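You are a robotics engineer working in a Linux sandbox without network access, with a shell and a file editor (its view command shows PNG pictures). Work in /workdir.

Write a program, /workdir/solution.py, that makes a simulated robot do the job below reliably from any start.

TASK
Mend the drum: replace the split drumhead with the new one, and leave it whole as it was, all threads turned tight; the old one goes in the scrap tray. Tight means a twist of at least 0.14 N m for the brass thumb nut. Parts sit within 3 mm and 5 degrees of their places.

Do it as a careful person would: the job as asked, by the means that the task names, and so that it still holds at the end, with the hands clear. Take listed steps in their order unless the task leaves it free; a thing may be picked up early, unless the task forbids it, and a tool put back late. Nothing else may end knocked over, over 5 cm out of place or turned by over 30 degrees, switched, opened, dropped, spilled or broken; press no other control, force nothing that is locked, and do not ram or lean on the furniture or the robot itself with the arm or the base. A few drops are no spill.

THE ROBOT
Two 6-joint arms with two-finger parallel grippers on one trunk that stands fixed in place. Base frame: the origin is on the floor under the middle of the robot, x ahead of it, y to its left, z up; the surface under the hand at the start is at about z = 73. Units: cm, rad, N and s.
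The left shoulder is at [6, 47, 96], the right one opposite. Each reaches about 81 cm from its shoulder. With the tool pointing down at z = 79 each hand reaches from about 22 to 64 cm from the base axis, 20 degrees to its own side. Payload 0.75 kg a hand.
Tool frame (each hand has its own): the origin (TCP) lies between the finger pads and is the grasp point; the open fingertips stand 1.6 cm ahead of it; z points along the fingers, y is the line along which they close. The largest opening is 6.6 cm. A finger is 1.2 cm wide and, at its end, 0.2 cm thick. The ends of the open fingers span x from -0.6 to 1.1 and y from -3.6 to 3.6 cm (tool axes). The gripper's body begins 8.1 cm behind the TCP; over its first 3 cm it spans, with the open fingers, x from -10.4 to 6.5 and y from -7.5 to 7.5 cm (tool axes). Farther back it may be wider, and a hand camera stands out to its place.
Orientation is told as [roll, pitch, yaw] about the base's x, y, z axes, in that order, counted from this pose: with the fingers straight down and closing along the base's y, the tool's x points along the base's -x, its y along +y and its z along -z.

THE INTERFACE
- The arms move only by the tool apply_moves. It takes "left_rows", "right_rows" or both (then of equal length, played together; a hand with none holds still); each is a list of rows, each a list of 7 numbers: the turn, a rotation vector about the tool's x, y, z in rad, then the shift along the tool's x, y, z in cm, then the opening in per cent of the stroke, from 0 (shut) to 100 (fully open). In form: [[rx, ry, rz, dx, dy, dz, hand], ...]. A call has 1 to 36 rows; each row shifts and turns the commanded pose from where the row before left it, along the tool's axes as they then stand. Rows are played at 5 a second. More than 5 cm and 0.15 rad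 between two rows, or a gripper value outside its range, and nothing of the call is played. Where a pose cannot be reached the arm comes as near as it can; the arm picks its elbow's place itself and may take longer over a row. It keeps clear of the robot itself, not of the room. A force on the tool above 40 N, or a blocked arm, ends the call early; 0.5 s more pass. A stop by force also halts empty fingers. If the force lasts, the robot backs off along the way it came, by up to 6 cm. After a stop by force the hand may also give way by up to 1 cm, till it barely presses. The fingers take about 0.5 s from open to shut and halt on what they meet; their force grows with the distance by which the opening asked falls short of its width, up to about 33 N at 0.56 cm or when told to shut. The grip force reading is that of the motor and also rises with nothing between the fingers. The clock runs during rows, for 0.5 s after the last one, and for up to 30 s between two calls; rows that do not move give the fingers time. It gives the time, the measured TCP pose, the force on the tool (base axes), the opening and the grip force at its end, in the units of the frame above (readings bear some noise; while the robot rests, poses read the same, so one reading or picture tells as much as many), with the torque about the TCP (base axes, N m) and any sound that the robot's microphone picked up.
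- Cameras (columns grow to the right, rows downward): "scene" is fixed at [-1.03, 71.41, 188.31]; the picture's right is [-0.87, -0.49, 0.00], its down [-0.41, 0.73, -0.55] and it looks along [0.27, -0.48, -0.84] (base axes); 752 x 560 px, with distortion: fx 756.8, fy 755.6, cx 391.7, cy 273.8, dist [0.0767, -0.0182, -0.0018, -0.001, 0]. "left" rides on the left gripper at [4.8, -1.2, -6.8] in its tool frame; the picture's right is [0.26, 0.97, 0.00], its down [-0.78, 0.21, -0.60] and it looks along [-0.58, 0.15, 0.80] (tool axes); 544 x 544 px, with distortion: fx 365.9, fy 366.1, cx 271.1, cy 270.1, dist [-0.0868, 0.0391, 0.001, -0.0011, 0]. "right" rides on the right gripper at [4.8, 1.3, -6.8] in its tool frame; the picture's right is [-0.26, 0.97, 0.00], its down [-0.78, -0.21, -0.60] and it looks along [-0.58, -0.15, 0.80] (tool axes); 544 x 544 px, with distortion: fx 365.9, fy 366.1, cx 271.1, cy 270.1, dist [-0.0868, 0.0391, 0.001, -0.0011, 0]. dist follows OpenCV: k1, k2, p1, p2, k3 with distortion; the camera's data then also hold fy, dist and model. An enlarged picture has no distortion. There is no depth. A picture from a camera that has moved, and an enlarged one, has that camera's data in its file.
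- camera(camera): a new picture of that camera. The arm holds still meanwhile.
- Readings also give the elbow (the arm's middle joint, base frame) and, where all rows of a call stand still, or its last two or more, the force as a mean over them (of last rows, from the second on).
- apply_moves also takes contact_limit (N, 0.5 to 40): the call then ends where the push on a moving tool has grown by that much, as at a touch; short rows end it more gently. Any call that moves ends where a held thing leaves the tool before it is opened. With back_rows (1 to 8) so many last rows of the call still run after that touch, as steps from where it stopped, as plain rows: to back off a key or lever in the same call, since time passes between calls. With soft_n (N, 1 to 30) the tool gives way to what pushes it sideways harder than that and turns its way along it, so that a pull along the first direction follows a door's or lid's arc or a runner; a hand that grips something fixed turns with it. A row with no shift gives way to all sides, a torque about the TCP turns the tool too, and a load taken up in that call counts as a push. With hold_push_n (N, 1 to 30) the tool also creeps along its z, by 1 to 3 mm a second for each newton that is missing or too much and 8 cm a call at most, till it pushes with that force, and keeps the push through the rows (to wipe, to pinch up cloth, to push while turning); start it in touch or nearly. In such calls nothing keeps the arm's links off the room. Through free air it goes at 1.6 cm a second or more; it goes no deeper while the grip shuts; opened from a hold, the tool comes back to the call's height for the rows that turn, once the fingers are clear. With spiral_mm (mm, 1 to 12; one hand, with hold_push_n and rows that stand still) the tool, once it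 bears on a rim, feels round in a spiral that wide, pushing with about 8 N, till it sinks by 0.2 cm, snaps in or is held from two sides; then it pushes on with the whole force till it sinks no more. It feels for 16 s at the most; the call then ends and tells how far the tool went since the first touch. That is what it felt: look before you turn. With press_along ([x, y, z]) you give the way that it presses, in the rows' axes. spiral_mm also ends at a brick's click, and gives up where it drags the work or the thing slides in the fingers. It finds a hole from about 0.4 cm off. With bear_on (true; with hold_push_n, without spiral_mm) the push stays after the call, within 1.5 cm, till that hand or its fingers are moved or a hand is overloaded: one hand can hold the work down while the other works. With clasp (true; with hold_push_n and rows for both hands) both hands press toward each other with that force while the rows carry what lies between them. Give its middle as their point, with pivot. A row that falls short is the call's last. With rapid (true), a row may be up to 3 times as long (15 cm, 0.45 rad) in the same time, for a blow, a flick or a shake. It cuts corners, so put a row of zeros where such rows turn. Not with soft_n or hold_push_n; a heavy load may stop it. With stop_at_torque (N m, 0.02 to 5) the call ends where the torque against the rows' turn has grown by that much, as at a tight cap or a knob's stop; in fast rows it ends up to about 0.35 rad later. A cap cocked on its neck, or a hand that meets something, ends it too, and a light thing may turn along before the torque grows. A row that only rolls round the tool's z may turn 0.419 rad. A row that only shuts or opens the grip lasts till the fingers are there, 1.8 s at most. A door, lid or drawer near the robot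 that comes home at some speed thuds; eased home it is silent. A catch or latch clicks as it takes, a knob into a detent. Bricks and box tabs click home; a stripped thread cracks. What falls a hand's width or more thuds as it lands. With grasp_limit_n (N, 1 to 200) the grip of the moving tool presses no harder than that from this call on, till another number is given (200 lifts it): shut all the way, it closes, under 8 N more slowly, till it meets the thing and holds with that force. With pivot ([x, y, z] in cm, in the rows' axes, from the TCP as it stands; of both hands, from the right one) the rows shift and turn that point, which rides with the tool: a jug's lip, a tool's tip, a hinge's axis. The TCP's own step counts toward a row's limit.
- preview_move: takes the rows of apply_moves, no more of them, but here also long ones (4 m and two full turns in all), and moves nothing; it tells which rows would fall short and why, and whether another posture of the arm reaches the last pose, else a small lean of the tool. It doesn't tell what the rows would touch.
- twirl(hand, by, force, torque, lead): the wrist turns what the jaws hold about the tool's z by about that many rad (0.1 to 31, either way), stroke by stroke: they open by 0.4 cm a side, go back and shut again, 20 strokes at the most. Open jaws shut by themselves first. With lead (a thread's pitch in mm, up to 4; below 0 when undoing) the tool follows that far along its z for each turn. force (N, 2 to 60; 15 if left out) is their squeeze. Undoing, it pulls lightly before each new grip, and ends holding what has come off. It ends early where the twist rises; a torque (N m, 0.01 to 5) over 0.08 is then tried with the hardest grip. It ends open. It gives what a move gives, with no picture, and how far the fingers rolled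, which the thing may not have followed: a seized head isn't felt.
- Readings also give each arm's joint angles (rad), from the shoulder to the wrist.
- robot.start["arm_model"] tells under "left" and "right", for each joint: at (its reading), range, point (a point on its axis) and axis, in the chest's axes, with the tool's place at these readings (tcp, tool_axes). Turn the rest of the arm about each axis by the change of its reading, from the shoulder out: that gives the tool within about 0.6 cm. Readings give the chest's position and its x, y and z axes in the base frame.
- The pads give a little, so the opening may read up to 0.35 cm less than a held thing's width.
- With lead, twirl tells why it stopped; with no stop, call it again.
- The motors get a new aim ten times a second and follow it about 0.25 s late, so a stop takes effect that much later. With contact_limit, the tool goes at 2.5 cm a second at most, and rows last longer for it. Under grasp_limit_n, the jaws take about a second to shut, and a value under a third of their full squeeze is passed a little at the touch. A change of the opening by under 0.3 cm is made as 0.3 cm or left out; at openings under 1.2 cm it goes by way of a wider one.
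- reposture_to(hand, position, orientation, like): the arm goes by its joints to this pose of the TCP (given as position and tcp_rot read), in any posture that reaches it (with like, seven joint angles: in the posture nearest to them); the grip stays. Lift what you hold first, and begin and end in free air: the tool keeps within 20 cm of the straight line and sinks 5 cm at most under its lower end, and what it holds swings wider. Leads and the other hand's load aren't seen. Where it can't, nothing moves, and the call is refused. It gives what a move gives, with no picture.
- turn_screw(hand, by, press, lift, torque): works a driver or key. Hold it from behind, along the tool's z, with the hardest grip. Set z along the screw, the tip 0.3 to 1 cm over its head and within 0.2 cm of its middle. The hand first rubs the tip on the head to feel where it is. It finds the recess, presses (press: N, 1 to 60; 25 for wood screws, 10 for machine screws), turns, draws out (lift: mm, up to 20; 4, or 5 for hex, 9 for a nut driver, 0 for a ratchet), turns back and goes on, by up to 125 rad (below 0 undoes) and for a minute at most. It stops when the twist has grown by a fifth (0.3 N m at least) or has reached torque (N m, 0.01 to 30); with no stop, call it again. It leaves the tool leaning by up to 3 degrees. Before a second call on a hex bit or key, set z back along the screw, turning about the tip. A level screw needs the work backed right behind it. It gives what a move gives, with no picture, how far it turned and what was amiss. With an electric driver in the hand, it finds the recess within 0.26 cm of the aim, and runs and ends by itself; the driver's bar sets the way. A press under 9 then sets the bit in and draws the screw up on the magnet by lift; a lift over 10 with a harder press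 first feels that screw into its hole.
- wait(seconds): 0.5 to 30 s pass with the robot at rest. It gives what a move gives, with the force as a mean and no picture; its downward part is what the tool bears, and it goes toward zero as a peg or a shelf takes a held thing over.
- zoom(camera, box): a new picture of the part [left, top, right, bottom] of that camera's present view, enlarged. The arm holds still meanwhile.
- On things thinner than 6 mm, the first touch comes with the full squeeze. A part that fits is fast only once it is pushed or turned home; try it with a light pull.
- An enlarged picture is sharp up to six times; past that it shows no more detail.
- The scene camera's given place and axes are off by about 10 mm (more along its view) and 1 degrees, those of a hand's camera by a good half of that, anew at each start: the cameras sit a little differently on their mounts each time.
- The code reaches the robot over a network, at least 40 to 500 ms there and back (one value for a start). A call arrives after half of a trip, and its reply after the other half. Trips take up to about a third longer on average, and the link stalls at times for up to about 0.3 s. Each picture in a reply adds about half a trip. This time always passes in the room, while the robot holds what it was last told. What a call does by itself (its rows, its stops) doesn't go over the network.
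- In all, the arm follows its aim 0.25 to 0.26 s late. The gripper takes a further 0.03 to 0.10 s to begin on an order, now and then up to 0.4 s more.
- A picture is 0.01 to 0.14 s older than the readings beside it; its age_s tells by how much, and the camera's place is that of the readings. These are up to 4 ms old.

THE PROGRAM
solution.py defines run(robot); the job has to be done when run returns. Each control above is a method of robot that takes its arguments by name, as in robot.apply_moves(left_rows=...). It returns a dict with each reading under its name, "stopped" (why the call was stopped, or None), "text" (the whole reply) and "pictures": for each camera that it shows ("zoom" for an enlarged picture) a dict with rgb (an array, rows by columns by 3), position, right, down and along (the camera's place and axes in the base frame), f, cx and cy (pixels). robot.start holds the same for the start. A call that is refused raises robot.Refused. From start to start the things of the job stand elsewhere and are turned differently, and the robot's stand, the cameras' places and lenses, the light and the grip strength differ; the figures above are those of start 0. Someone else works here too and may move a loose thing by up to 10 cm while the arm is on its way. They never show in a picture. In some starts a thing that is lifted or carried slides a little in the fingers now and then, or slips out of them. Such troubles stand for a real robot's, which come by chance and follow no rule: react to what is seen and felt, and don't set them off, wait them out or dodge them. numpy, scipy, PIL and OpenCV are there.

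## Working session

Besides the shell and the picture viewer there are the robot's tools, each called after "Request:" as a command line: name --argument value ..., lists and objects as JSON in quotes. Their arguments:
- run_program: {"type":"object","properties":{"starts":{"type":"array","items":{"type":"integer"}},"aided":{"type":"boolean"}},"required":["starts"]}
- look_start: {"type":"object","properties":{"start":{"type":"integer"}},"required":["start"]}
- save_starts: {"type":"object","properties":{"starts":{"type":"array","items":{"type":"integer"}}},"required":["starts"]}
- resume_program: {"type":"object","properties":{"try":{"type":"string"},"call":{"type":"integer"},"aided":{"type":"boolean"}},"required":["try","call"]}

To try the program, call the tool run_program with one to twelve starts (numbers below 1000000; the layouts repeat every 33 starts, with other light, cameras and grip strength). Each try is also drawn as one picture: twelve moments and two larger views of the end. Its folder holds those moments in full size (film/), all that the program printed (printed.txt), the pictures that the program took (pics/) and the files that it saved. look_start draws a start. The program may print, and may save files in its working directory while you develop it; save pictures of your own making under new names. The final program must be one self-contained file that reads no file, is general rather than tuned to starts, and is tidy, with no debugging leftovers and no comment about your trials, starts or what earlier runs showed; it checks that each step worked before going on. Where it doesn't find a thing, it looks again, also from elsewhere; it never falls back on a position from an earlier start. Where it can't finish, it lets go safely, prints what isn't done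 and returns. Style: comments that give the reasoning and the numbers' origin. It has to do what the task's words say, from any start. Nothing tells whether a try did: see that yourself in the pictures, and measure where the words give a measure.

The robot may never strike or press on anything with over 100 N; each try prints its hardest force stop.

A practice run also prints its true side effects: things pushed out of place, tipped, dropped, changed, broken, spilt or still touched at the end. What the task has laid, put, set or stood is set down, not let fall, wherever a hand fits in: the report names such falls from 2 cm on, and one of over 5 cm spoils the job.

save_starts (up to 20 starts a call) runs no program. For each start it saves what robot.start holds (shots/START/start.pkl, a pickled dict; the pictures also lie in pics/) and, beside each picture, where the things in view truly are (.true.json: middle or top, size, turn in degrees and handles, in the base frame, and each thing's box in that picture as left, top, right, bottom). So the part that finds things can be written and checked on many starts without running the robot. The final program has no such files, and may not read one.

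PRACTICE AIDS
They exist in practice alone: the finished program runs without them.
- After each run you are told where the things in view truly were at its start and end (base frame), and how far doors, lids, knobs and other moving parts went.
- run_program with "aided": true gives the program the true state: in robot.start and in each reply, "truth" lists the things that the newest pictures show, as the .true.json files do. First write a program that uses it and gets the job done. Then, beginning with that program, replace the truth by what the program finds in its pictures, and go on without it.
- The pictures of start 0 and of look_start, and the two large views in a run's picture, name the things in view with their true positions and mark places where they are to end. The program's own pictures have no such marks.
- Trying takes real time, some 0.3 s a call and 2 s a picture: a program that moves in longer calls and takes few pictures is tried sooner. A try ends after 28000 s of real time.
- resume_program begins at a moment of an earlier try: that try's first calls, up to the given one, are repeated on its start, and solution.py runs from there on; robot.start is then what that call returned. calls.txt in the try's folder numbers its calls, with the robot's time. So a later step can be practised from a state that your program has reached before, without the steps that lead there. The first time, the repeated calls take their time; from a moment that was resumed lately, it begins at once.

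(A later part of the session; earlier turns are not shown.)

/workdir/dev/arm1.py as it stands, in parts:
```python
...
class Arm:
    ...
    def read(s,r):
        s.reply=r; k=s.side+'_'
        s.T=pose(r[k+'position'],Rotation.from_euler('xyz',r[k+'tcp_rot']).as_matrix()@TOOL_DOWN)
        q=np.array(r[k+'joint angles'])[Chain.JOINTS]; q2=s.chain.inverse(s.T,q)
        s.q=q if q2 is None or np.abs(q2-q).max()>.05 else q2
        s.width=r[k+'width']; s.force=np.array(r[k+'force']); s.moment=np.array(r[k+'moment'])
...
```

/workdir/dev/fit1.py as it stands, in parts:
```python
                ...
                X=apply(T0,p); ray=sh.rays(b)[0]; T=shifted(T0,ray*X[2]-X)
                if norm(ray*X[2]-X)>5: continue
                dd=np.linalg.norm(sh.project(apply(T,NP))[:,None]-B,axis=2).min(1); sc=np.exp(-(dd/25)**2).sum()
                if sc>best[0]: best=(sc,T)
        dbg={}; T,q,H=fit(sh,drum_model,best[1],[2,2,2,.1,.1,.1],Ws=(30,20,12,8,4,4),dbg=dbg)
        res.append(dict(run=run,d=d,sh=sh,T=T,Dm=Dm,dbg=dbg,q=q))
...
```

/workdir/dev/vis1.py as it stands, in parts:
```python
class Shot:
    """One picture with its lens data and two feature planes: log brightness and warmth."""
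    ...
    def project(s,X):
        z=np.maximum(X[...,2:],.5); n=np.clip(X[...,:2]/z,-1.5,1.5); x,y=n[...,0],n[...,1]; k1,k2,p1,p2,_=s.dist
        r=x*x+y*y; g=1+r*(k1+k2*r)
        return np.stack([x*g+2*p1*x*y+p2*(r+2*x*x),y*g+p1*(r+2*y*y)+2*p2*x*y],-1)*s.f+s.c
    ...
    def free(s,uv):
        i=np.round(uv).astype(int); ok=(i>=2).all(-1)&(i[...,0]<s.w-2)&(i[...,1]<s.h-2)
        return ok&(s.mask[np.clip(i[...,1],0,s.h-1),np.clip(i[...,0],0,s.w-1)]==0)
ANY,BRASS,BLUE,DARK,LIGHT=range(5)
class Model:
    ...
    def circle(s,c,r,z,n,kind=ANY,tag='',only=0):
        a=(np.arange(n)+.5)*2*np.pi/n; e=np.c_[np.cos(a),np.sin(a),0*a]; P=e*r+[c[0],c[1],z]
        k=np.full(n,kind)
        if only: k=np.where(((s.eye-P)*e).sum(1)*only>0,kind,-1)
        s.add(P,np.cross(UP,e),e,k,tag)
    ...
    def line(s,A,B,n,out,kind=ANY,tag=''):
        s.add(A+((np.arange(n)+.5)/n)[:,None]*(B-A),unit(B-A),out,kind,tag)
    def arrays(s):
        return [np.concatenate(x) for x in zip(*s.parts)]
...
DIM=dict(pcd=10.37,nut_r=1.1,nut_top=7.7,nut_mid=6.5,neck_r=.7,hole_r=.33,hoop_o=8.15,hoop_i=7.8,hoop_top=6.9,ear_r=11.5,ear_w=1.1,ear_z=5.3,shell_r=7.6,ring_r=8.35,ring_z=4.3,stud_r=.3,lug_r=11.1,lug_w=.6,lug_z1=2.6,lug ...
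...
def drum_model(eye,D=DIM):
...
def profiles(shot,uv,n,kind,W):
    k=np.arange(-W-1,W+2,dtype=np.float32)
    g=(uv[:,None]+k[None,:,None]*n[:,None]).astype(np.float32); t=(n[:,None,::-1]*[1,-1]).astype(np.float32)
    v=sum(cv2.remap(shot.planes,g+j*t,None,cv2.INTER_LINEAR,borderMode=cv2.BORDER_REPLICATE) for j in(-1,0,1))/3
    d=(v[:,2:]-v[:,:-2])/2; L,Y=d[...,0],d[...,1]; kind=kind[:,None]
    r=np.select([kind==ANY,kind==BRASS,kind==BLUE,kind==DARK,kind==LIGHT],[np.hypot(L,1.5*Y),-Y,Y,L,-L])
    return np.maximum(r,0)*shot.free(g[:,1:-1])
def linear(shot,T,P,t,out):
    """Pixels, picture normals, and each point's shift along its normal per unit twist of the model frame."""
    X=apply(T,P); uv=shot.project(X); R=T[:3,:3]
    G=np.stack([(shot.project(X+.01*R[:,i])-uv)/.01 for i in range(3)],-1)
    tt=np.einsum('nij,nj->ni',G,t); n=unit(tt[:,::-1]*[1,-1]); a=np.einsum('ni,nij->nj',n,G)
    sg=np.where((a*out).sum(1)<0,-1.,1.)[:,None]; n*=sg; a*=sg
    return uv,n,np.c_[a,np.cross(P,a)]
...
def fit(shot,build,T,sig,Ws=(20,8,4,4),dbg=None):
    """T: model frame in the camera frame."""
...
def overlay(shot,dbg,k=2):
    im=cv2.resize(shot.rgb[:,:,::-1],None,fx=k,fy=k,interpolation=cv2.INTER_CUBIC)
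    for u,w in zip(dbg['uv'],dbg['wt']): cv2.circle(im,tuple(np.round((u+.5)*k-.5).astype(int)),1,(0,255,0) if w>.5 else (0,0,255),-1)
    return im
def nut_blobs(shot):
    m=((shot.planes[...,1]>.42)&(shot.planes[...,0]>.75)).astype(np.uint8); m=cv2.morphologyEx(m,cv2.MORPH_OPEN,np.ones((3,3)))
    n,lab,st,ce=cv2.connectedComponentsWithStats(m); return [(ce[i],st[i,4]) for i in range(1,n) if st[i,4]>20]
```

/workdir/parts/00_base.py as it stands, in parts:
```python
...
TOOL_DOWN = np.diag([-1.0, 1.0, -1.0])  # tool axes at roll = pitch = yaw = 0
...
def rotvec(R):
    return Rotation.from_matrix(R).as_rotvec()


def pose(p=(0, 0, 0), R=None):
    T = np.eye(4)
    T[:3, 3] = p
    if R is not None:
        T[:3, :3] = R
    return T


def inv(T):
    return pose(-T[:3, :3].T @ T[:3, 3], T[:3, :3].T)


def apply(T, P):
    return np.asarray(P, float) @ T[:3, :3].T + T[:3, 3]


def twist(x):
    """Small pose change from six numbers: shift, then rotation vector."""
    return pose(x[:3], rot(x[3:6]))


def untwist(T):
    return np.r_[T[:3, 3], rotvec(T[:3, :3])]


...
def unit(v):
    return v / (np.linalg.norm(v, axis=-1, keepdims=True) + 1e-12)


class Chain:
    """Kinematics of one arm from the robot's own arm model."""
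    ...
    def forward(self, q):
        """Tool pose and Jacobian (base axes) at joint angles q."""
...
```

View /workdir/dev/v.png

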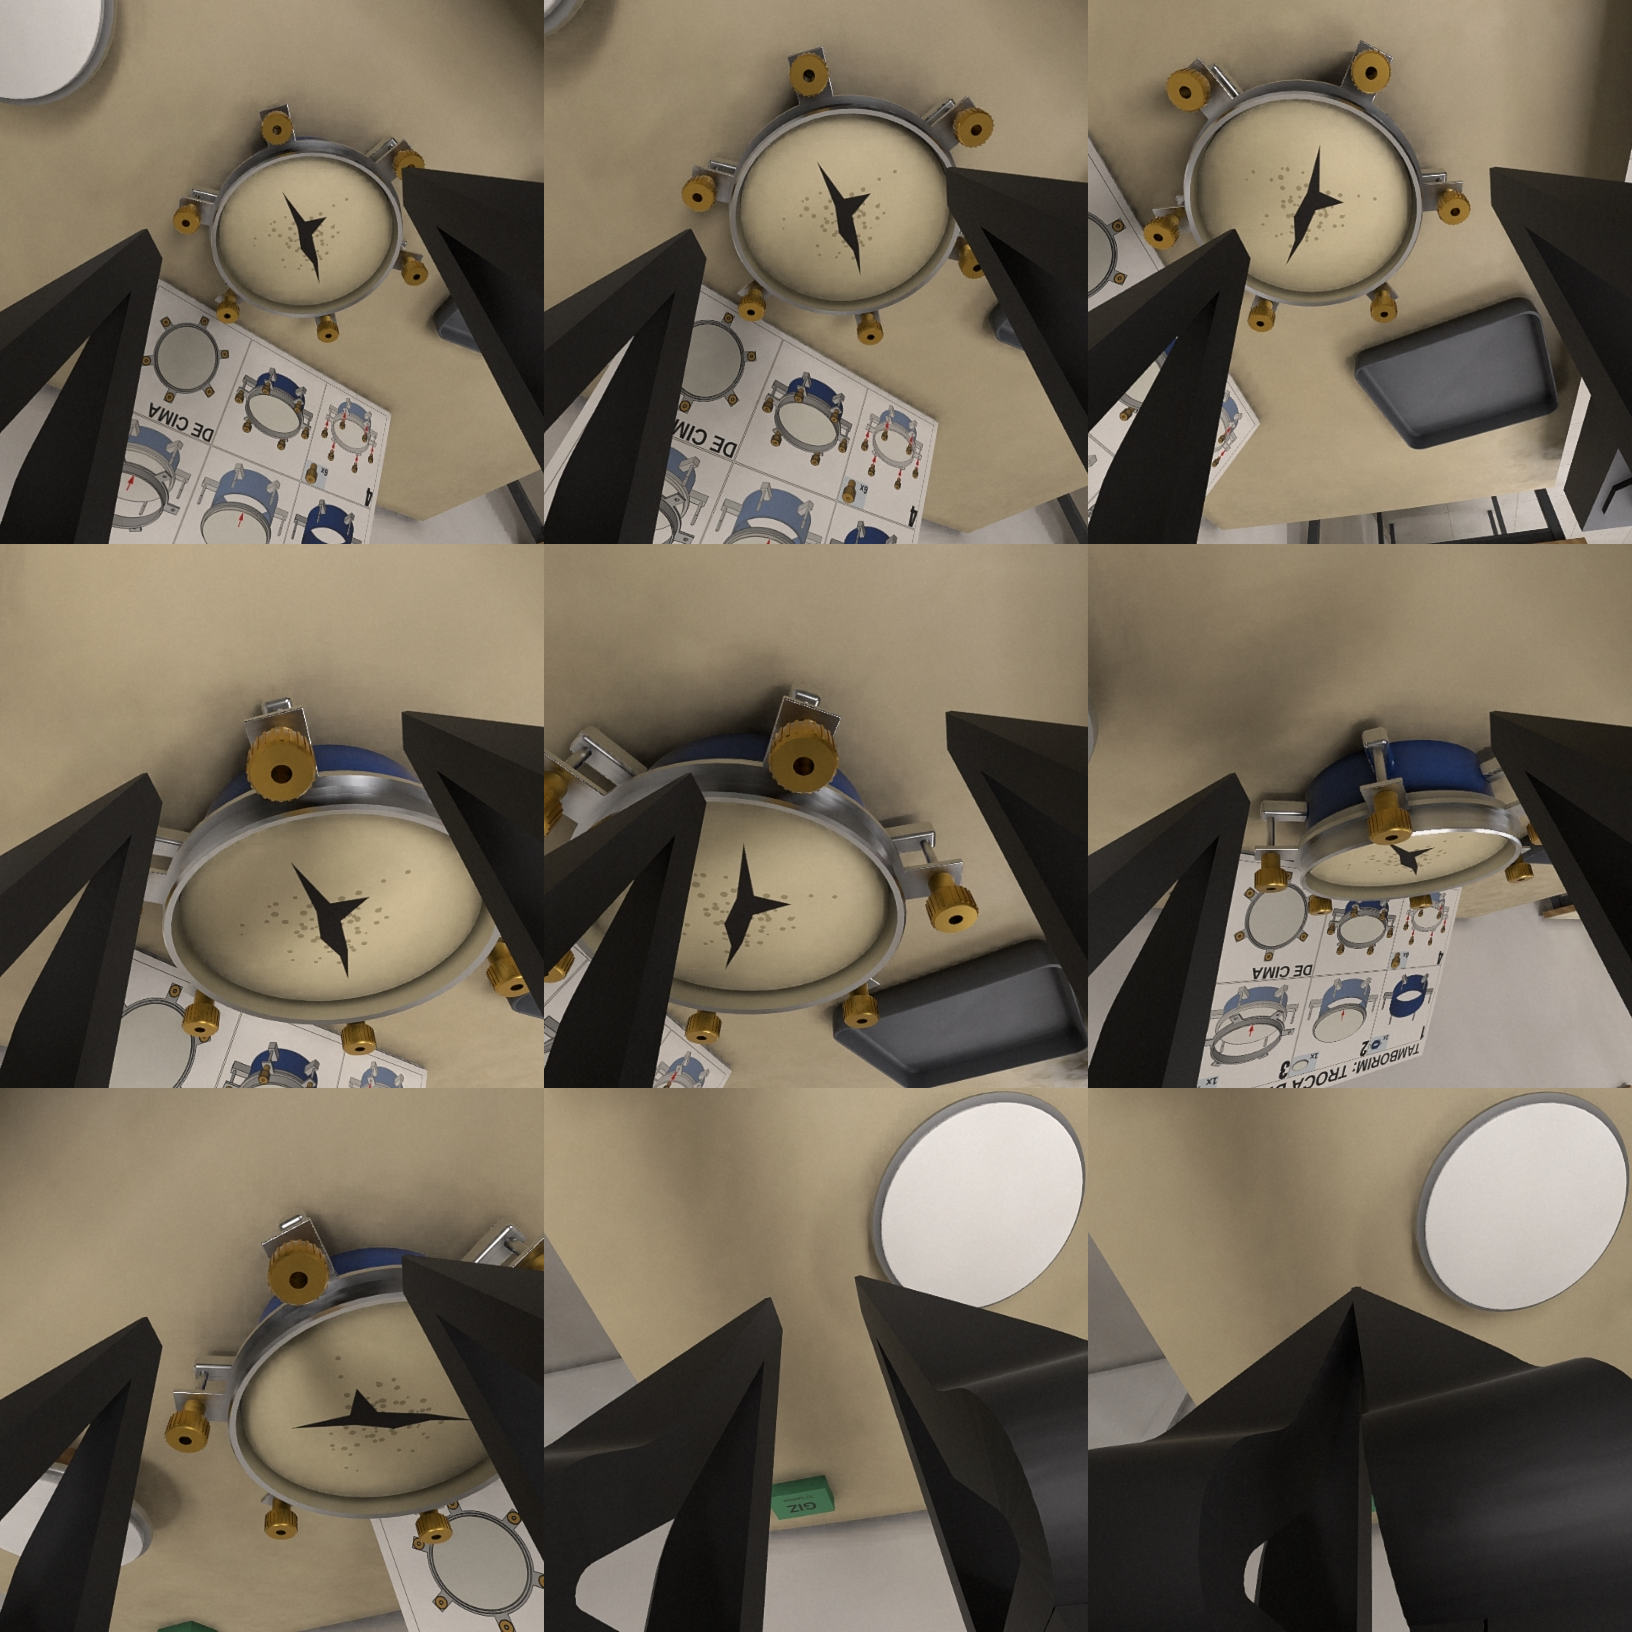

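```bash
cd /workdir; cat > dev/col.py <<'E'
exec(open('parts/00_base.py').read()); exec(open('dev/vis1.py').read())
import pickle,json
np.set_printoptions(precision=2,suppress=True,linewidth=170)
for c in('scene','left','right'):
  R=[]
  for s in range(33):
    d=pickle.load(open(f'shots/{s}/start.pkl','rb')); sh=Shot(d['pictures'][c]); th=json.load(open(f'shots/{s}/pics/000_{c}.true.json'))['things']
    v=[]
    for t in th:
        if 'nut' in t['name'] and 'box' in t:
            l,tp,r,b=np.clip(t['box'],0,999); p=sh.planes[tp:b,l:r].reshape(-1,2)
            if len(p)>50: k=p[:,1]>np.percentile(p[:,1],60); v.append(np.median(p[k],0))
    br=sh.planes[sh.planes[...,0]>1.1]; tab=br[br[:,1]>np.percentile(br[:,1],60)]
    if v: R.append(np.r_[np.median(v,0),np.median(tab,0),np.percentile(tab[:,1],95)])
  R=np.array(R); print(c,len(R),'nut L,Y table L,Y,Y95\n',R.min(0),np.median(R,0),R.max(0),'min gap',np.sort(R[:,1]-R[:,4])[:4])
E
python3 dev/col.py
sed -i 's/>.42)&(shot.planes\[...,0\]>.75)/>.36)\&(shot.planes[...,0]>.6)/' dev/vis1.py; sed -i 's/if norm(ray\*X\[2\]-X)>5/if norm(ray*X[2]-X)>8/; s/^        dbg={}; T,q/        if best[1] is None: print("none",run,d["side"],len(B)); continue\n        dbg={}; T,q/' dev/fit1.py; python3 dev/fit1.py
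```

```text
scene 33 nut L,Y table L,Y,Y95
 [1.07 0.35 1.35 0.08 0.09] [1.16 0.41 1.49 0.13 0.14] [1.3  0.45 1.69 0.17 0.18] min gap [0.25 0.25 0.25 0.26]
left 32 nut L,Y table L,Y,Y95
 [1.   0.38 1.37 0.09 0.1 ] [1.18 0.44 1.5  0.13 0.15] [1.34 0.48 1.77 0.18 0.2 ] min gap [0.26 0.29 0.29 0.29]
right 32 nut L,Y table L,Y,Y95
 [1.05 0.4  1.34 0.09 0.1 ] [1.17 0.45 1.48 0.14 0.15] [1.34 0.48 1.68 0.18 0.19] min gap [0.29 0.29 0.29 0.29]
pcd 10.397719777264292
[0.903 0.82  0.851 0.827 0.726 0.74  0.696 0.738 0.823 0.744 0.839 0.775 0.81  0.817 0.817 0.724 0.66  0.669 0.781 0.669 0.79  0.684 0.829 0.746 0.784 0.777 0.717 0.711
 0.652 0.652 0.765 0.654 0.692 0.692 0.691 0.696 0.702 0.631 0.629 0.638 0.626 0.726 0.706 0.73  0.858 0.715 0.775 0.806 0.642 0.698 0.566 0.696 0.764 0.655 0.776 0.787
 0.672 0.62  0.659 0.64  0.744]
```

```bash
cd /workdir; cat > dev/dims.py <<'E'
exec(open('parts/00_base.py').read()); exec(open('dev/vis1.py').read())
import pickle,sys
np.set_printoptions(precision=3,suppress=True,linewidth=170)
res=pickle.load(open('dev/fit1.pkl','rb'))
for r in res:
    sh=r['sh']=Shot(r['d']['pic']); sh.mask=cv2.dilate(cv2.morphologyEx((sh.planes[...,0]<.85).astype(np.uint8),cv2.MORPH_OPEN,np.ones((25,25))),np.ones((7,7)))
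D=dict(DIM); D['pcd']=10.4
keys=[k for k in D if k not in('pcd','nut_top','lug_r','lug_w','lug_z1','lug_z0')]
for it in range(9):
    A=np.eye(len(keys))*10;b=np.zeros(len(keys))
    for r in res:
        dbg=r['dbg']={}; W=(12,8) if it<3 else (8,6) if it<6 else (4,4)
        r['T'],r['q'],H=fit(r['sh'],lambda e:drum_model(e,D),r['T'],[2,2,2,.1,.1,.1],Ws=W,dbg=dbg)
        eye=inv(r['T'])[:3,3]; P0=drum_model(eye,D).arrays()[0][dbg['ok']]; G=[]
        for k in keys:
            D2=dict(D); D2[k]+=.01; G.append(((drum_model(eye,D2).arrays()[0][dbg['ok']]-P0)*dbg['J'][:,:3]).sum(1)/.01)
        G=np.array(G).T; w=np.sqrt(dbg['wt'])[:,None]; J=dbg['J']*w; G=G*w; G-=J@np.linalg.lstsq(J,G,rcond=None)[0]
        A+=G.T@G; b+=G.T@(dbg['mu']*w[:,0])
    dx=np.linalg.solve(A,b)*1.8
    for k,x in zip(keys,dx): D[k]+=x
    if it%4==0: print({k:round(float(D[k]),2) for k in keys},np.mean([r['q'] for r in res]))
print(np.array([r['q'] for r in res]))
tags=np.concatenate([r['dbg']['tag'] for r in res]); wt=np.concatenate([r['dbg']['wt'] for r in res])
print({str(t):round(float((wt[tags==t]>.5).mean()),2) for t in set(tags)})
pickle.dump([{k:v for k,v in r.items() if k!='sh'} for r in res],open('dev/fit2.pkl','wb'))
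cv2.imwrite('dev/v.png',np.vstack([np.hstack([overlay(res[i]['sh'],res[i]['dbg'])[200:800,100:900] for i in p]) for p in((5,7),)]))
E
python3 dev/dims.py
```

```text
{'nut_r': 1.02, 'nut_mid': 6.57, 'neck_r': 0.52, 'hole_r': 0.27, 'hoop_o': 8.26, 'hoop_i': 7.86, 'hoop_top': 6.95, 'ear_r': 11.47, 'ear_w': 1.08, 'ear_z': 5.31, 'shell_r': 7.52, 'ring_r': 8.34, 'ring_z': 4.22, 'stud_r': 0.26} 0.8161112016918295
{'nut_r': 1.03, 'nut_mid': 6.67, 'neck_r': 0.6, 'hole_r': 0.29, 'hoop_o': 8.33, 'hoop_i': 7.9, 'hoop_top': 6.85, 'ear_r': 11.45, 'ear_w': 1.06, 'ear_z': 5.35, 'shell_r': 7.55, 'ring_r': 8.43, 'ring_z': 4.37, 'stud_r': 0.27} 0.8755835519954385
{'nut_r': 1.03, 'nut_mid': 6.68, 'neck_r': 0.6, 'hole_r': 0.29, 'hoop_o': 8.37, 'hoop_i': 7.9, 'hoop_top': 6.84, 'ear_r': 11.45, 'ear_w': 1.05, 'ear_z': 5.35, 'shell_r': 7.56, 'ring_r': 8.44, 'ring_z': 4.38, 'stud_r': 0.26} 0.89479430362515
[0.953 0.92  0.938 0.942 0.895 0.932 0.909 0.859 0.924 0.931 0.938 0.834 0.945 0.868 0.899 0.908 0.89  0.894 0.878 0.8   0.924 0.895 0.908 0.906 0.924 0.921 0.914 0.922
 0.867 0.829 0.87  0.887 0.92  0.871 0.899 0.862 0.897 0.837 0.89  0.882 0.806 0.913 0.884 0.869 0.922 0.896 0.915 0.923 0.887 0.878 0.885 0.864 0.899 0.9   0.922 0.917
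 0.919 0.909 0.887 0.809 0.896]
{'hole': 0.98, 'stud': 0.86, 'nm': 0.85, 'nt': 0.95, 'eare': 0.91, 'ss': 0.67, 'ns': 0.94, 'hi': 0.95, 'ho': 0.87, 'ring': 0.71, 'neck': 0.92, 'ear': 0.84, 'sb': 0.96}
```

View /workdir/dev/v.png

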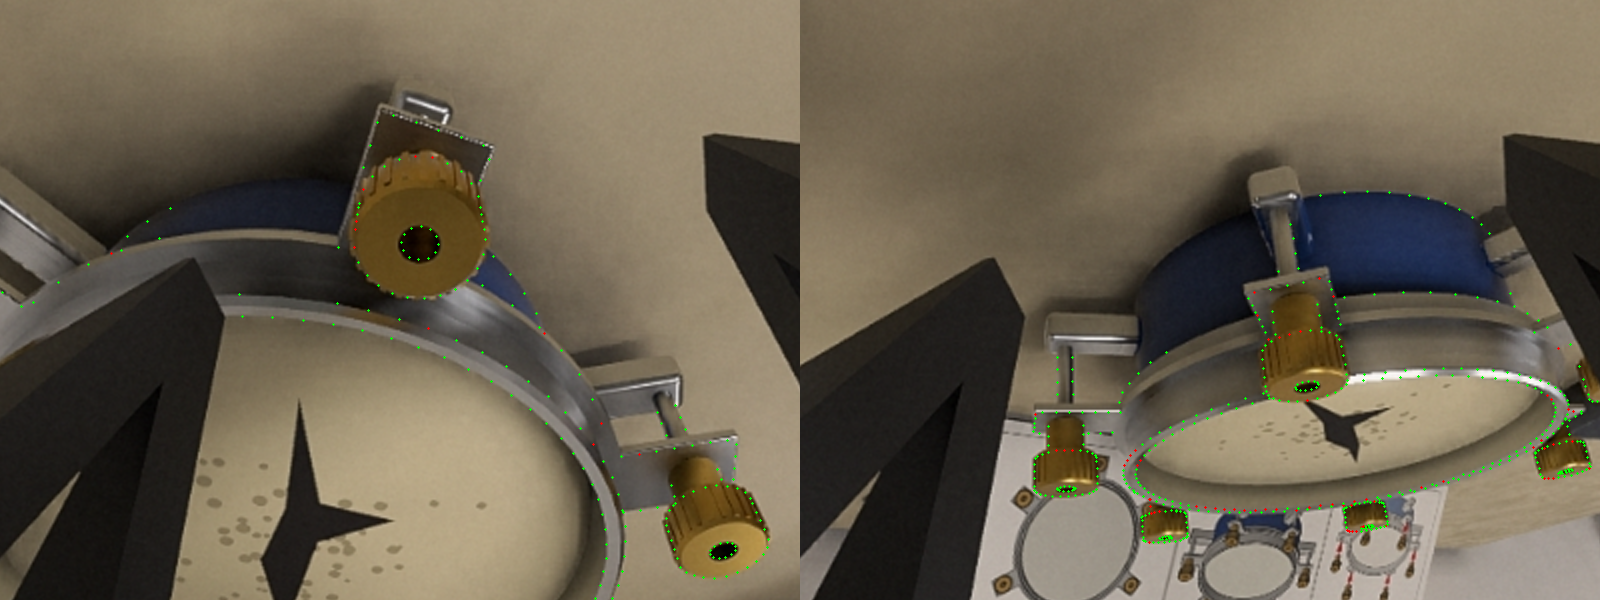

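```bash
cd /workdir; sed -i "s/^D=dict(DIM); D\['pcd'\]=10.4/D=dict(DIM); D.update(pcd=10.4,nut_r=1.04,nut_mid=6.6,neck_r=.6,hole_r=.29,hoop_o=8.2,hoop_i=7.9,hoop_top=6.88,shell_r=7.58,ring_r=8.36,ring_z=4.3,stud_r=.27); res=pickle.load(open('dev\/fit2.pkl','rb')) if 0 else res/; s/W=(12,8) if it<3 else (8,6) if it<6 else (4,4)/W=(12,8,6,4) if it<2 else (4,4)/" dev/dims.py; python3 dev/dims.py | grep -v '^ *\[* *0\.[0-9]* '
cat > dev/kcal.py <<'E'
exec(open('parts/00_base.py').read())
import pickle
from scipy.optimize import least_squares
np.set_printoptions(precision=3,suppress=True,linewidth=190)
res=pickle.load(open('dev/fit2.pkl','rb'))
for run in sorted({r['run'] for r in res}):
  tr,M,ch,_,_,_=pickle.load(open(f'runs/{run}/data.pkl','rb'))
  for side in('right','left'):
    rs=[r for r in res if r['run']==run and r['d']['side']==side]; K=Chain(M[side],np.array(ch))
    def camT(p): return pose(p['position'],Rotation.from_matrix(np.array([p['right'],p['down'],p['along']]).T).as_matrix())
    X0=inv(rs[0]['d']['T'])@camT(rs[0]['d']['pic'])
    obs=[r['Dm']@inv(r['T']) for r in rs]
    def resid(x,mode):
        out=[]
        for r,o in zip(rs,obs):
            q=r['d']['q']+x[6:12]
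            if mode>1: q=q+x[18:24]*np.sign(r['d']['u'])
            T=K.forward(q)[0]@twist(x[:6])
            Tt=twist(x[12:18]*[1,1,1,1,1,1])@o@inv(X0)
            out.append(np.r_[T[:3,3]-Tt[:3,3],rotvec(T[:3,:3]@Tt[:3,:3].T)*20])
        return np.array(out)
    print(run,side,'raw',resid(np.zeros(24),0).mean(0),resid(np.zeros(24),0).std(0))
    for mode in(1,2):
        pr=1/np.r_[[.5]*3,[.01]*3,[.05]*6,[.05]*3,[.0005]*3,[.005]*6]*.05
        s=least_squares(lambda x:np.r_[resid(x,mode).ravel(),x*pr],np.zeros(24))
        print('  mount',s.x[:6],'dq',s.x[6:12],'rms',resid(s.x,mode).std(0), s.x[18:] if mode>1 else '')
E
python3 dev/kcal.py
```

```text
{'nut_r': 1.04, 'nut_mid': 6.67, 'neck_r': 0.59, 'hole_r': 0.29, 'hoop_o': 8.24, 'hoop_i': 7.89, 'hoop_top': 6.9, 'ear_r': 11.47, 'ear_w': 1.08, 'ear_z': 5.32, 'shell_r': 7.54, 'ring_r': 8.36, 'ring_z': 4.24, 'stud_r': 0.27} 0.8362919634166952
{'nut_r': 1.03, 'nut_mid': 6.68, 'neck_r': 0.6, 'hole_r': 0.29, 'hoop_o': 8.37, 'hoop_i': 7.9, 'hoop_top': 6.84, 'ear_r': 11.45, 'ear_w': 1.05, 'ear_z': 5.36, 'shell_r': 7.56, 'ring_r': 8.42, 'ring_z': 4.35, 'stud_r': 0.26} 0.895262834515288
{'nut_r': 1.03, 'nut_mid': 6.68, 'neck_r': 0.6, 'hole_r': 0.29, 'hoop_o': 8.37, 'hoop_i': 7.9, 'hoop_top': 6.84, 'ear_r': 11.45, 'ear_w': 1.05, 'ear_z': 5.35, 'shell_r': 7.56, 'ring_r': 8.44, 'ring_z': 4.37, 'stud_r': 0.26} 0.8947352155321384
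{'hole': 0.98, 'hi': 0.95, 'ear': 0.84, 'nt': 0.95, 'ss': 0.67, 'stud': 0.86, 'ns': 0.94, 'neck': 0.92, 'ring': 0.7, 'sb': 0.96, 'nm': 0.85, 'eare': 0.9, 'ho': 0.87}
006_start0 right raw [-0.217  0.537  0.101  0.245 -0.346 -0.801] [0.076 0.118 0.081 0.138 0.13  0.053]
  mount [-0.011 -0.198  0.176 -0.001 -0.006 -0.002] dq [-0.009 -0.    -0.005  0.007  0.03  -0.049] rms [0.037 0.054 0.041 0.049 0.041 0.022] 
  mount [ 0.002 -0.195  0.147 -0.    -0.007 -0.002] dq [-0.009  0.001 -0.006  0.007  0.03  -0.049] rms [0.039 0.054 0.036 0.049 0.041 0.02 ] [-0.    -0.    -0.001 -0.    -0.001  0.   ]
006_start0 left raw [ 0.443  0.27   0.722  0.493 -0.289 -0.994] [0.24  0.22  0.045 0.144 0.172 0.204]
  mount [ 0.051 -0.416  1.123 -0.014  0.001 -0.001] dq [-0.01  -0.007  0.001  0.038 -0.005  0.03 ] rms [0.023 0.028 0.033 0.028 0.043 0.017] 
  mount [ 0.044 -0.411  1.139 -0.014  0.001 -0.001] dq [-0.01  -0.008  0.002  0.038 -0.005  0.03 ] rms [0.024 0.027 0.035 0.026 0.038 0.02 ] [0.    0.    0.    0.001 0.    0.   ]
006_start1 right raw [ 0.17  -0.38   0.374 -0.222 -0.192  0.071] [0.306 0.184 0.055 0.06  0.077 0.06 ]
  mount [-0.303  0.439  0.6   -0.002 -0.005 -0.   ] dq [-0.006 -0.003 -0.003  0.015  0.007 -0.008] rms [0.043 0.023 0.028 0.037 0.034 0.015] 
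  mount [-0.312  0.442  0.611 -0.002 -0.005 -0.   ] dq [-0.006 -0.004 -0.002  0.015  0.007 -0.008] rms [0.042 0.022 0.024 0.037 0.034 0.014] [ 0.  0.  0.  0. -0.  0.]
006_start1 left raw [ 0.095  0.602  0.048  0.023 -0.081 -1.225] [0.393 0.206 0.104 0.119 0.198 0.076]
  mount [-0.502 -0.511  0.171  0.002 -0.    -0.003] dq [ 0.003  0.002 -0.007 -0.002  0.007  0.063] rms [0.037 0.029 0.052 0.038 0.054 0.022] 
  mount [-0.509 -0.507  0.202  0.002 -0.    -0.003] dq [ 0.003  0.001 -0.007 -0.002  0.007  0.063] rms [0.032 0.029 0.052 0.037 0.055 0.013] [ 0.     0.001  0.001 -0.     0.     0.001]
006_start3 right raw [-0.686 -0.132  0.78   0.136  0.228  0.691] [0.256 0.448 0.102 0.155 0.133 0.074]
  mount [-0.667 -0.4    0.937  0.005 -0.009  0.002] dq [ 0.004  0.    -0.005 -0.013  0.009  0.042] rms [0.013 0.03  0.016 0.037 0.03  0.023] 
  mount [-0.659 -0.398  0.934  0.005 -0.009  0.002] dq [ 0.004  0.    -0.006 -0.013  0.009  0.042] rms [0.014 0.027 0.015 0.038 0.03  0.023] [-0.  0.  0.  0.  0.  0.]
006_start3 left raw [ 0.495 -0.187 -0.816  0.478 -0.063 -0.831] [0.158 0.164 0.046 0.056 0.088 0.05 ]
  mount [ 0.446  0.035 -0.565 -0.     0.    -0.001] dq [ 0.001 -0.009  0.007  0.014 -0.016  0.037] rms [0.051 0.031 0.052 0.042 0.054 0.023] 
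  mount [ 0.394  0.065 -0.358 -0.001  0.003 -0.001] dq [ 0.001 -0.016  0.014  0.014 -0.018  0.037] rms [0.047 0.03  0.05  0.046 0.048 0.018] [0.001 0.001 0.001 0.001 0.    0.001]
```

```bash
cd /workdir; cat > dev/fing.py <<'E'
exec(open('parts/00_base.py').read()); exec(open('dev/vis1.py').read())
import pickle
from scipy.optimize import least_squares
np.set_printoptions(precision=3,suppress=True,linewidth=190)
F=dict(a=.5,ax=.2,ay=0.,ay0=0.,bx0=.5,by0=.15,bx=.25,by=.3,tipy=0.)
def finger_model(eye,w,F):
    m=Model(eye)
    for s in(1,-1):
        V=lambda x,y,z:np.array([x,s*(w/2+y),z])
        m.line(V(-F['a']-.1*F['ax'],F['ay0']+.1*F['ay'],1.5),V(-F['a']-4.5*F['ax'],F['ay0']+4.5*F['ay'],1.6-4.5),24,np.array([0,-s,0.]),DARK if s*eye[1]<w/2-.5 else -1,'A')
        m.line(V(F['bx0']+.15*F['bx'],F['by0']+.15*F['by'],1.45),V(F['bx0']+2.2*F['bx'],F['by0']+2.2*F['by'],1.6-2.2),20,np.array([0,s,0.]),DARK,'B')
        m.line(V(-.4,F['tipy'],1.6),V(.4,F['tipy'],1.6),8,np.array([0,-s,0.]),DARK if s*eye[1]<w/2-.5 else -1,'C')
    return m
d=pickle.load(open('shots/0/start.pkl','rb')); sh=Shot(d['pictures']['right'])
Tt=pose(d['right_position'],Rotation.from_euler('xyz',d['right_tcp_rot']).as_matrix()@TOOL_DOWN); X=inv(Tt)@sh.T
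def res(x):
    f=dict(F); f.update(a=x[0],ax=x[1],bx=x[2],by=x[3],bx0=x[0]); T=inv(X@twist(np.r_[x[4:7],0,0,0])); o=[]
    for s,A1,A2,B1,B2 in((-1,(161,258),(108,544),(147,229),(0,315)),(1,(403,203),(544,472),(409,168),(544,181))):
        V=lambda x,y,z:sh.project(apply(T,np.array([x,s*(3.3+y),z])))
        a1,a2,b1,b2=V(-f['a'],0,1.6),V(-f['a']-4*f['ax'],0,-2.4),V(f['a'],.15,1.6),V(f['a']+2*f['bx'],.15+2*f['by'],-.4)
        cr=lambda p,A,B:(lambda u,v:u[0]*v[1]-u[1]*v[0])(unit(np.array(B,float)-A),p-A)
        o+=[*(a1-A1),*(b1-B1),cr(a2,np.array(A1),A2),cr(b2,np.array(B1),B2)]
    return o
s=least_squares(res,[.5,.2,.2,.3,0,0,0]); print(s.x,s.fun); F.update(a=s.x[0],ax=s.x[1],bx=s.x[2],by=s.x[3],bx0=s.x[0])
def coarse(sh,T,w,F):
    m=finger_model(inv(T)[:3,3],w,F); P,t,out,kind,tag=m.arrays(); ok=(kind>=0)&sh.free(sh.project(apply(T,P)))
    uv,n,J=linear(sh,T,P[ok],t[ok],out[ok]); W=70; r=profiles(sh,uv,n,kind[ok],W); r=cv2.GaussianBlur(r/(r+.05),(0,0),sigmaX=3,sigmaY=.01)
    g=np.arange(-1.5,1.51,.1); G=np.stack(np.meshgrid(g,g,g),-1).reshape(-1,3)
    k=np.clip(np.round(G@J[:,:3].T).astype(int)+W,0,2*W); sc=r[np.arange(len(uv)),k].sum(1)
    return T@pose(G[sc.argmax()])
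V=[]
for st in range(33):
    d=pickle.load(open(f'shots/{st}/start.pkl','rb'))
    for side in('left','right'):
        sh=Shot(d['pictures'][side]); Tt=pose(d[side+'_position'],Rotation.from_euler('xyz',d[side+'_tcp_rot']).as_matrix()@TOOL_DOWN)
        T0=inv(sh.T)@Tt; V.append(dict(sh=sh,T0=T0,T=coarse(sh,coarse(sh,T0,6.6,F),6.6,F),st=st,side=side))
keys=['a','ax','ay','bx0','by0','bx','by','tipy']; sig=np.array([.4,.4,.5,.006,.006,.006])
for it in range(12):
    A=np.eye(len(keys))*1;b=np.zeros(len(keys))
    for r in V:
        dbg=r['dbg']={}
        r['T'],r['q'],H=fit(r['sh'],lambda e:finger_model(e,6.6,F),r['T'],sig,Ws=(12,6) if it<3 else (4,),dbg=dbg)
        eye=inv(r['T'])[:3,3]; P0=finger_model(eye,6.6,F).arrays()[0][dbg['ok']]; G=[]
        for k in keys:
            D2=dict(F); D2[k]+=.01; G.append(((finger_model(eye,6.6,D2).arrays()[0][dbg['ok']]-P0)*dbg['J'][:,:3]).sum(1)/.01)
        w=np.sqrt(dbg['wt'])[:,None]/1.; x0=untwist(inv(r['T0'])@r['T'])
        J=np.vstack([dbg['J']*w,np.diag(1/sig)]); G=np.vstack([np.array(G).T*w,np.zeros((6,len(keys)))]); y=np.r_[dbg['mu']*w[:,0],-x0/sig]
        r['lin']=(J,G.copy(),y); G-=J@np.linalg.lstsq(J,G,rcond=None)[0]
        A+=G.T@G; b+=G.T@y
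    dx=np.linalg.solve(A,b)
    for k,x in zip(keys,dx): F[k]+=x
    for r in V:
        J,G,y=r['lin']; r['T']=r['T']@twist(np.linalg.lstsq(J,y-G@dx,rcond=None)[0])
    if it%4==3: print({k:round(float(F[k]),3) for k in keys},np.mean([r['q'] for r in V]),np.min([r['q'] for r in V]),np.mean([np.sqrt(np.average(r['dbg']['mu']**2,weights=r['dbg']['wt'])) for r in V]))
Mx=np.array([untwist(r['T0'].__class__(0) if 0 else inv(r['T'])@r['T0']) for r in V]); print('mean',Mx.mean(0),'std',Mx.std(0))
for r,m in zip(V,Mx):
    if r['st'] in(0,1,3): print(r['st'],r['side'],untwist(inv(r['T'])@r['T0']))
cv2.imwrite('dev/v.png',np.hstack([overlay(V[i]['sh'],V[i]['dbg'])[250:750,100:1000] for i in(0,3)]))
E
python3 dev/fing.py
```

```text
[ 0.458  0.173  0.222  0.394 -0.138  0.298  0.306] [ 3.681 -1.112 -1.719  1.785  1.22  -0.     1.814 -0.78   0.008 -0.703  1.624  0.   ]
{'a': 0.117, 'ax': 0.357, 'ay': 0.097, 'bx0': 0.859, 'by0': 0.179, 'bx': 0.202, 'by': 0.426, 'tipy': 0.014} 0.9461326720138515 0.8076923076923077 0.2277331334298683
{'a': 0.117, 'ax': 0.357, 'ay': 0.097, 'bx0': 0.859, 'by0': 0.179, 'bx': 0.202, 'by': 0.426, 'tipy': 0.014} 0.9467154225966021 0.8269230769230769 0.22841292114407566
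{'a': 0.117, 'ax': 0.357, 'ay': 0.097, 'bx0': 0.859, 'by0': 0.18, 'bx': 0.202, 'by': 0.426, 'tipy': 0.013} 0.9468611102422898 0.8269230769230769 0.228137740026769
mean [-0.    -0.013  0.025 -0.002  0.001 -0.002] std [0.527 0.374 0.502 0.005 0.005 0.007]
0 left [ 0.009 -0.375  0.886 -0.013  0.004 -0.007]
0 right [-0.028 -0.179  0.098 -0.001 -0.001 -0.006]
1 left [-0.532 -0.528  0.195  0.001  0.002  0.002]
1 right [-0.241  0.424  0.456 -0.003 -0.002  0.006]
3 left [ 0.448  0.188 -0.817 -0.     0.006 -0.002]
3 right [-0.668 -0.401  0.805  0.004 -0.006  0.006]
```

```bash
cd /workdir; cat > dev/top.py <<'E'
exec(open('parts/00_base.py').read()); exec(open('dev/vis1.py').read())
import pickle,json
tiles=[];k=2.0
xs=np.arange(95,10,-1/k); ys=np.arange(75,-90,-1/k)
P=np.stack([*np.meshgrid(xs,ys,indexing='ij'),np.full((len(xs),len(ys)),73.)],-1)
for s in range(33):
    d=pickle.load(open(f'shots/{s}/start.pkl','rb')); sh=Shot(d['pictures']['scene'])
    uv=sh.project(apply(inv(sh.T),P)).astype(np.float32); im=cv2.remap(sh.rgb[:,:,::-1],uv,None,cv2.INTER_LINEAR)
    px=lambda x,y:(int((75-y)*k),int((95-x)*k))
    for y in(47,-47): cv2.circle(im,px(6,y),int(58*k),(0,0,255),1)
    cv2.line(im,px(30,75),px(30,-90),(255,0,0),1)
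    cv2.putText(im,str(s),(3,14),0,.5,(0,255,255),1); tiles.append(im)
tiles+=[tiles[0]*0]*2
cv2.imwrite('dev/v.png',np.vstack([np.hstack(tiles[i:i+5]) for i in range(0,35,5)]))
E
python3 dev/top.py && echo ok
```

```text
ok
```

View /workdir/dev/v.png

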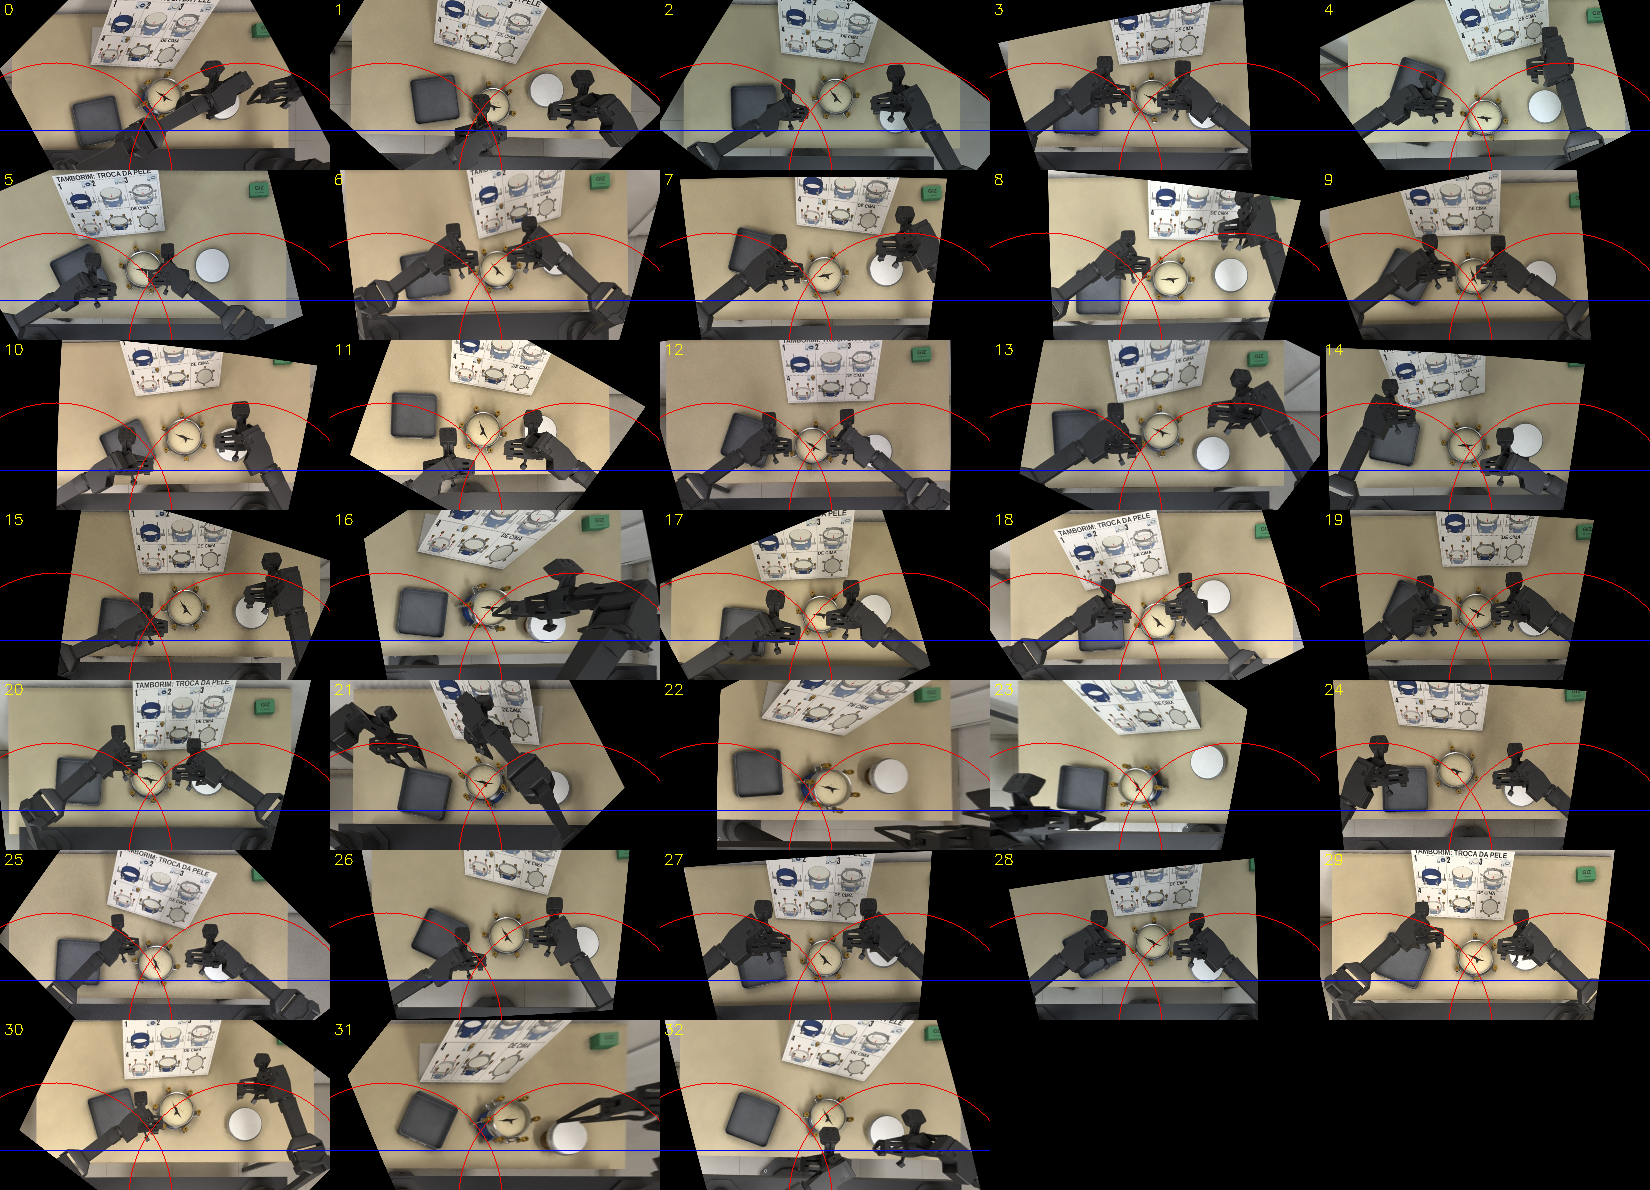

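```bash
cd /workdir; python3 - <<'E'
import pickle,numpy as np
np.set_printoptions(precision=1,suppress=True,linewidth=190)
for run in ['006_start0','006_start1','006_start3']:
  d=pickle.load(open(f'runs/{run}/data.pkl','rb')); L=d[4]+d[5]
  q0,u0,dd,dq=[np.array(x) for x in zip(*L)]
  print(run,len(L))
  for j in range(6):
    out=[]
    for nm,m in (('same',dd[:,j]*u0[:,j]>0),('rev',dd[:,j]*u0[:,j]<0)):
      for sg in(1,-1):
        k=m&(np.sign(dd[:,j])==sg); e=(dq[k,j]-dd[k,j])*sg*1000
        out.append(f'{nm}{sg:+d} n{k.sum():2d} cmd{np.abs(dd[k,j]).mean()*1000:4.1f} over{e.mean():5.1f}±{e.std():3.1f}' if k.sum() else '-')
    k=dd[:,j]==0; print('  j',j,' | '.join(out),f'| idle {(dq[k,j]*np.sign(u0[k,j])).mean()*1000:.1f}±{dq[k,j].std()*1000:.1f}')
E
```

```text
006_start0 85
  j 0 same+1 n18 cmd 3.1 over -0.0±1.6 | same-1 n15 cmd 2.6 over  0.2±1.1 | rev+1 n 1 cmd 3.6 over -3.5±0.0 | rev-1 n 2 cmd 2.8 over -1.5±0.0 | idle 0.2±0.8
  j 1 same+1 n14 cmd 4.7 over -0.2±4.0 | same-1 n16 cmd 4.0 over -0.8±2.6 | rev+1 n 8 cmd 5.1 over  0.7±3.9 | rev-1 n11 cmd 5.3 over -0.2±5.5 | idle 1.4±2.7
  j 2 same+1 n 5 cmd 6.9 over -0.9±1.5 | same-1 n16 cmd 5.1 over  3.3±6.9 | rev+1 n 2 cmd 6.7 over  3.1±3.5 | - | idle 1.0±4.4
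  j 3 same+1 n 7 cmd 3.4 over -1.6±1.8 | same-1 n 9 cmd 5.4 over  1.7±6.3 | rev+1 n 4 cmd 8.3 over  6.6±8.0 | rev-1 n 5 cmd13.6 over -0.5±17.3 | idle 0.7±4.6
  j 4 same+1 n24 cmd 5.8 over  1.1±6.2 | same-1 n14 cmd 6.1 over  0.9±5.3 | rev+1 n 2 cmd 6.4 over  9.2±0.3 | rev-1 n 2 cmd16.3 over -0.4±0.8 | idle 1.3±5.7
  j 5 same+1 n 3 cmd 9.5 over  9.9±4.9 | same-1 n 4 cmd 6.3 over  6.2±4.1 | rev+1 n22 cmd 9.3 over  4.7±11.1 | rev-1 n20 cmd 7.7 over  4.9±8.8 | idle 2.5±3.9
006_start1 83
  j 0 same+1 n14 cmd 3.0 over -0.6±1.2 | same-1 n12 cmd 1.6 over -0.2±1.5 | rev+1 n 2 cmd 5.6 over  1.0±0.3 | rev-1 n 4 cmd 2.4 over -0.6±1.7 | idle 0.2±0.9
  j 1 same+1 n14 cmd 3.0 over  0.0±2.3 | same-1 n12 cmd 3.5 over -0.9±2.1 | rev+1 n 7 cmd 6.5 over  1.9±3.2 | rev-1 n10 cmd 6.1 over -0.3±5.5 | idle 1.4±2.2
  j 2 same+1 n 7 cmd 6.4 over  0.8±3.3 | same-1 n12 cmd 4.7 over  2.6±6.6 | rev+1 n 3 cmd 2.5 over  1.8±3.0 | - | idle 1.3±2.9
  j 3 same+1 n 8 cmd 4.1 over  2.6±5.1 | same-1 n 6 cmd 5.5 over  6.1±12.0 | rev+1 n 4 cmd16.2 over 10.5±8.2 | rev-1 n 5 cmd20.4 over  0.6±8.6 | idle 0.9±6.9
  j 4 same+1 n19 cmd 5.0 over  1.9±5.0 | same-1 n14 cmd 5.6 over  1.2±5.3 | - | rev-1 n 2 cmd14.8 over  2.0±6.5 | idle 0.6±3.7
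  j 5 same+1 n 4 cmd 4.9 over  6.1±19.0 | same-1 n 4 cmd 5.9 over -0.0±2.2 | rev+1 n19 cmd11.6 over  4.8±4.3 | rev-1 n15 cmd10.2 over  7.0±8.1 | idle 3.5±9.3
006_start3 70
  j 0 same+1 n12 cmd 2.4 over -0.1±1.3 | same-1 n12 cmd 2.2 over -0.0±1.3 | rev+1 n 2 cmd 6.2 over  0.1±1.0 | - | idle 0.6±1.2
  j 1 same+1 n 4 cmd 4.9 over  3.2±1.9 | same-1 n 8 cmd 3.6 over -0.7±3.2 | rev+1 n10 cmd 7.6 over  2.9±4.4 | rev-1 n15 cmd 8.5 over  1.4±4.9 | idle 2.1±4.1
  j 2 same+1 n 5 cmd 4.6 over  0.4±3.2 | same-1 n 7 cmd 7.3 over  9.0±12.4 | rev+1 n 4 cmd23.3 over  6.9±4.2 | rev-1 n 1 cmd 5.7 over -1.1±0.0 | idle 1.2±2.9
  j 3 same+1 n 4 cmd 8.7 over  6.0±11.6 | same-1 n 9 cmd 6.3 over  4.4±11.6 | rev+1 n 2 cmd10.4 over  0.5±0.1 | rev-1 n 2 cmd62.6 over  0.9±6.7 | idle 0.4±2.3
  j 4 same+1 n20 cmd 5.6 over  1.8±6.6 | same-1 n19 cmd 5.2 over -0.9±4.5 | rev+1 n 2 cmd 6.7 over -0.2±2.3 | rev-1 n 3 cmd24.0 over  3.8±2.4 | idle 1.6±4.0
  j 5 same+1 n 5 cmd10.0 over 14.4±11.2 | same-1 n 3 cmd12.2 over 13.6±11.3 | rev+1 n16 cmd15.1 over  6.0±5.8 | rev-1 n10 cmd10.0 over  3.0±4.1 | idle 1.1±4.0
```

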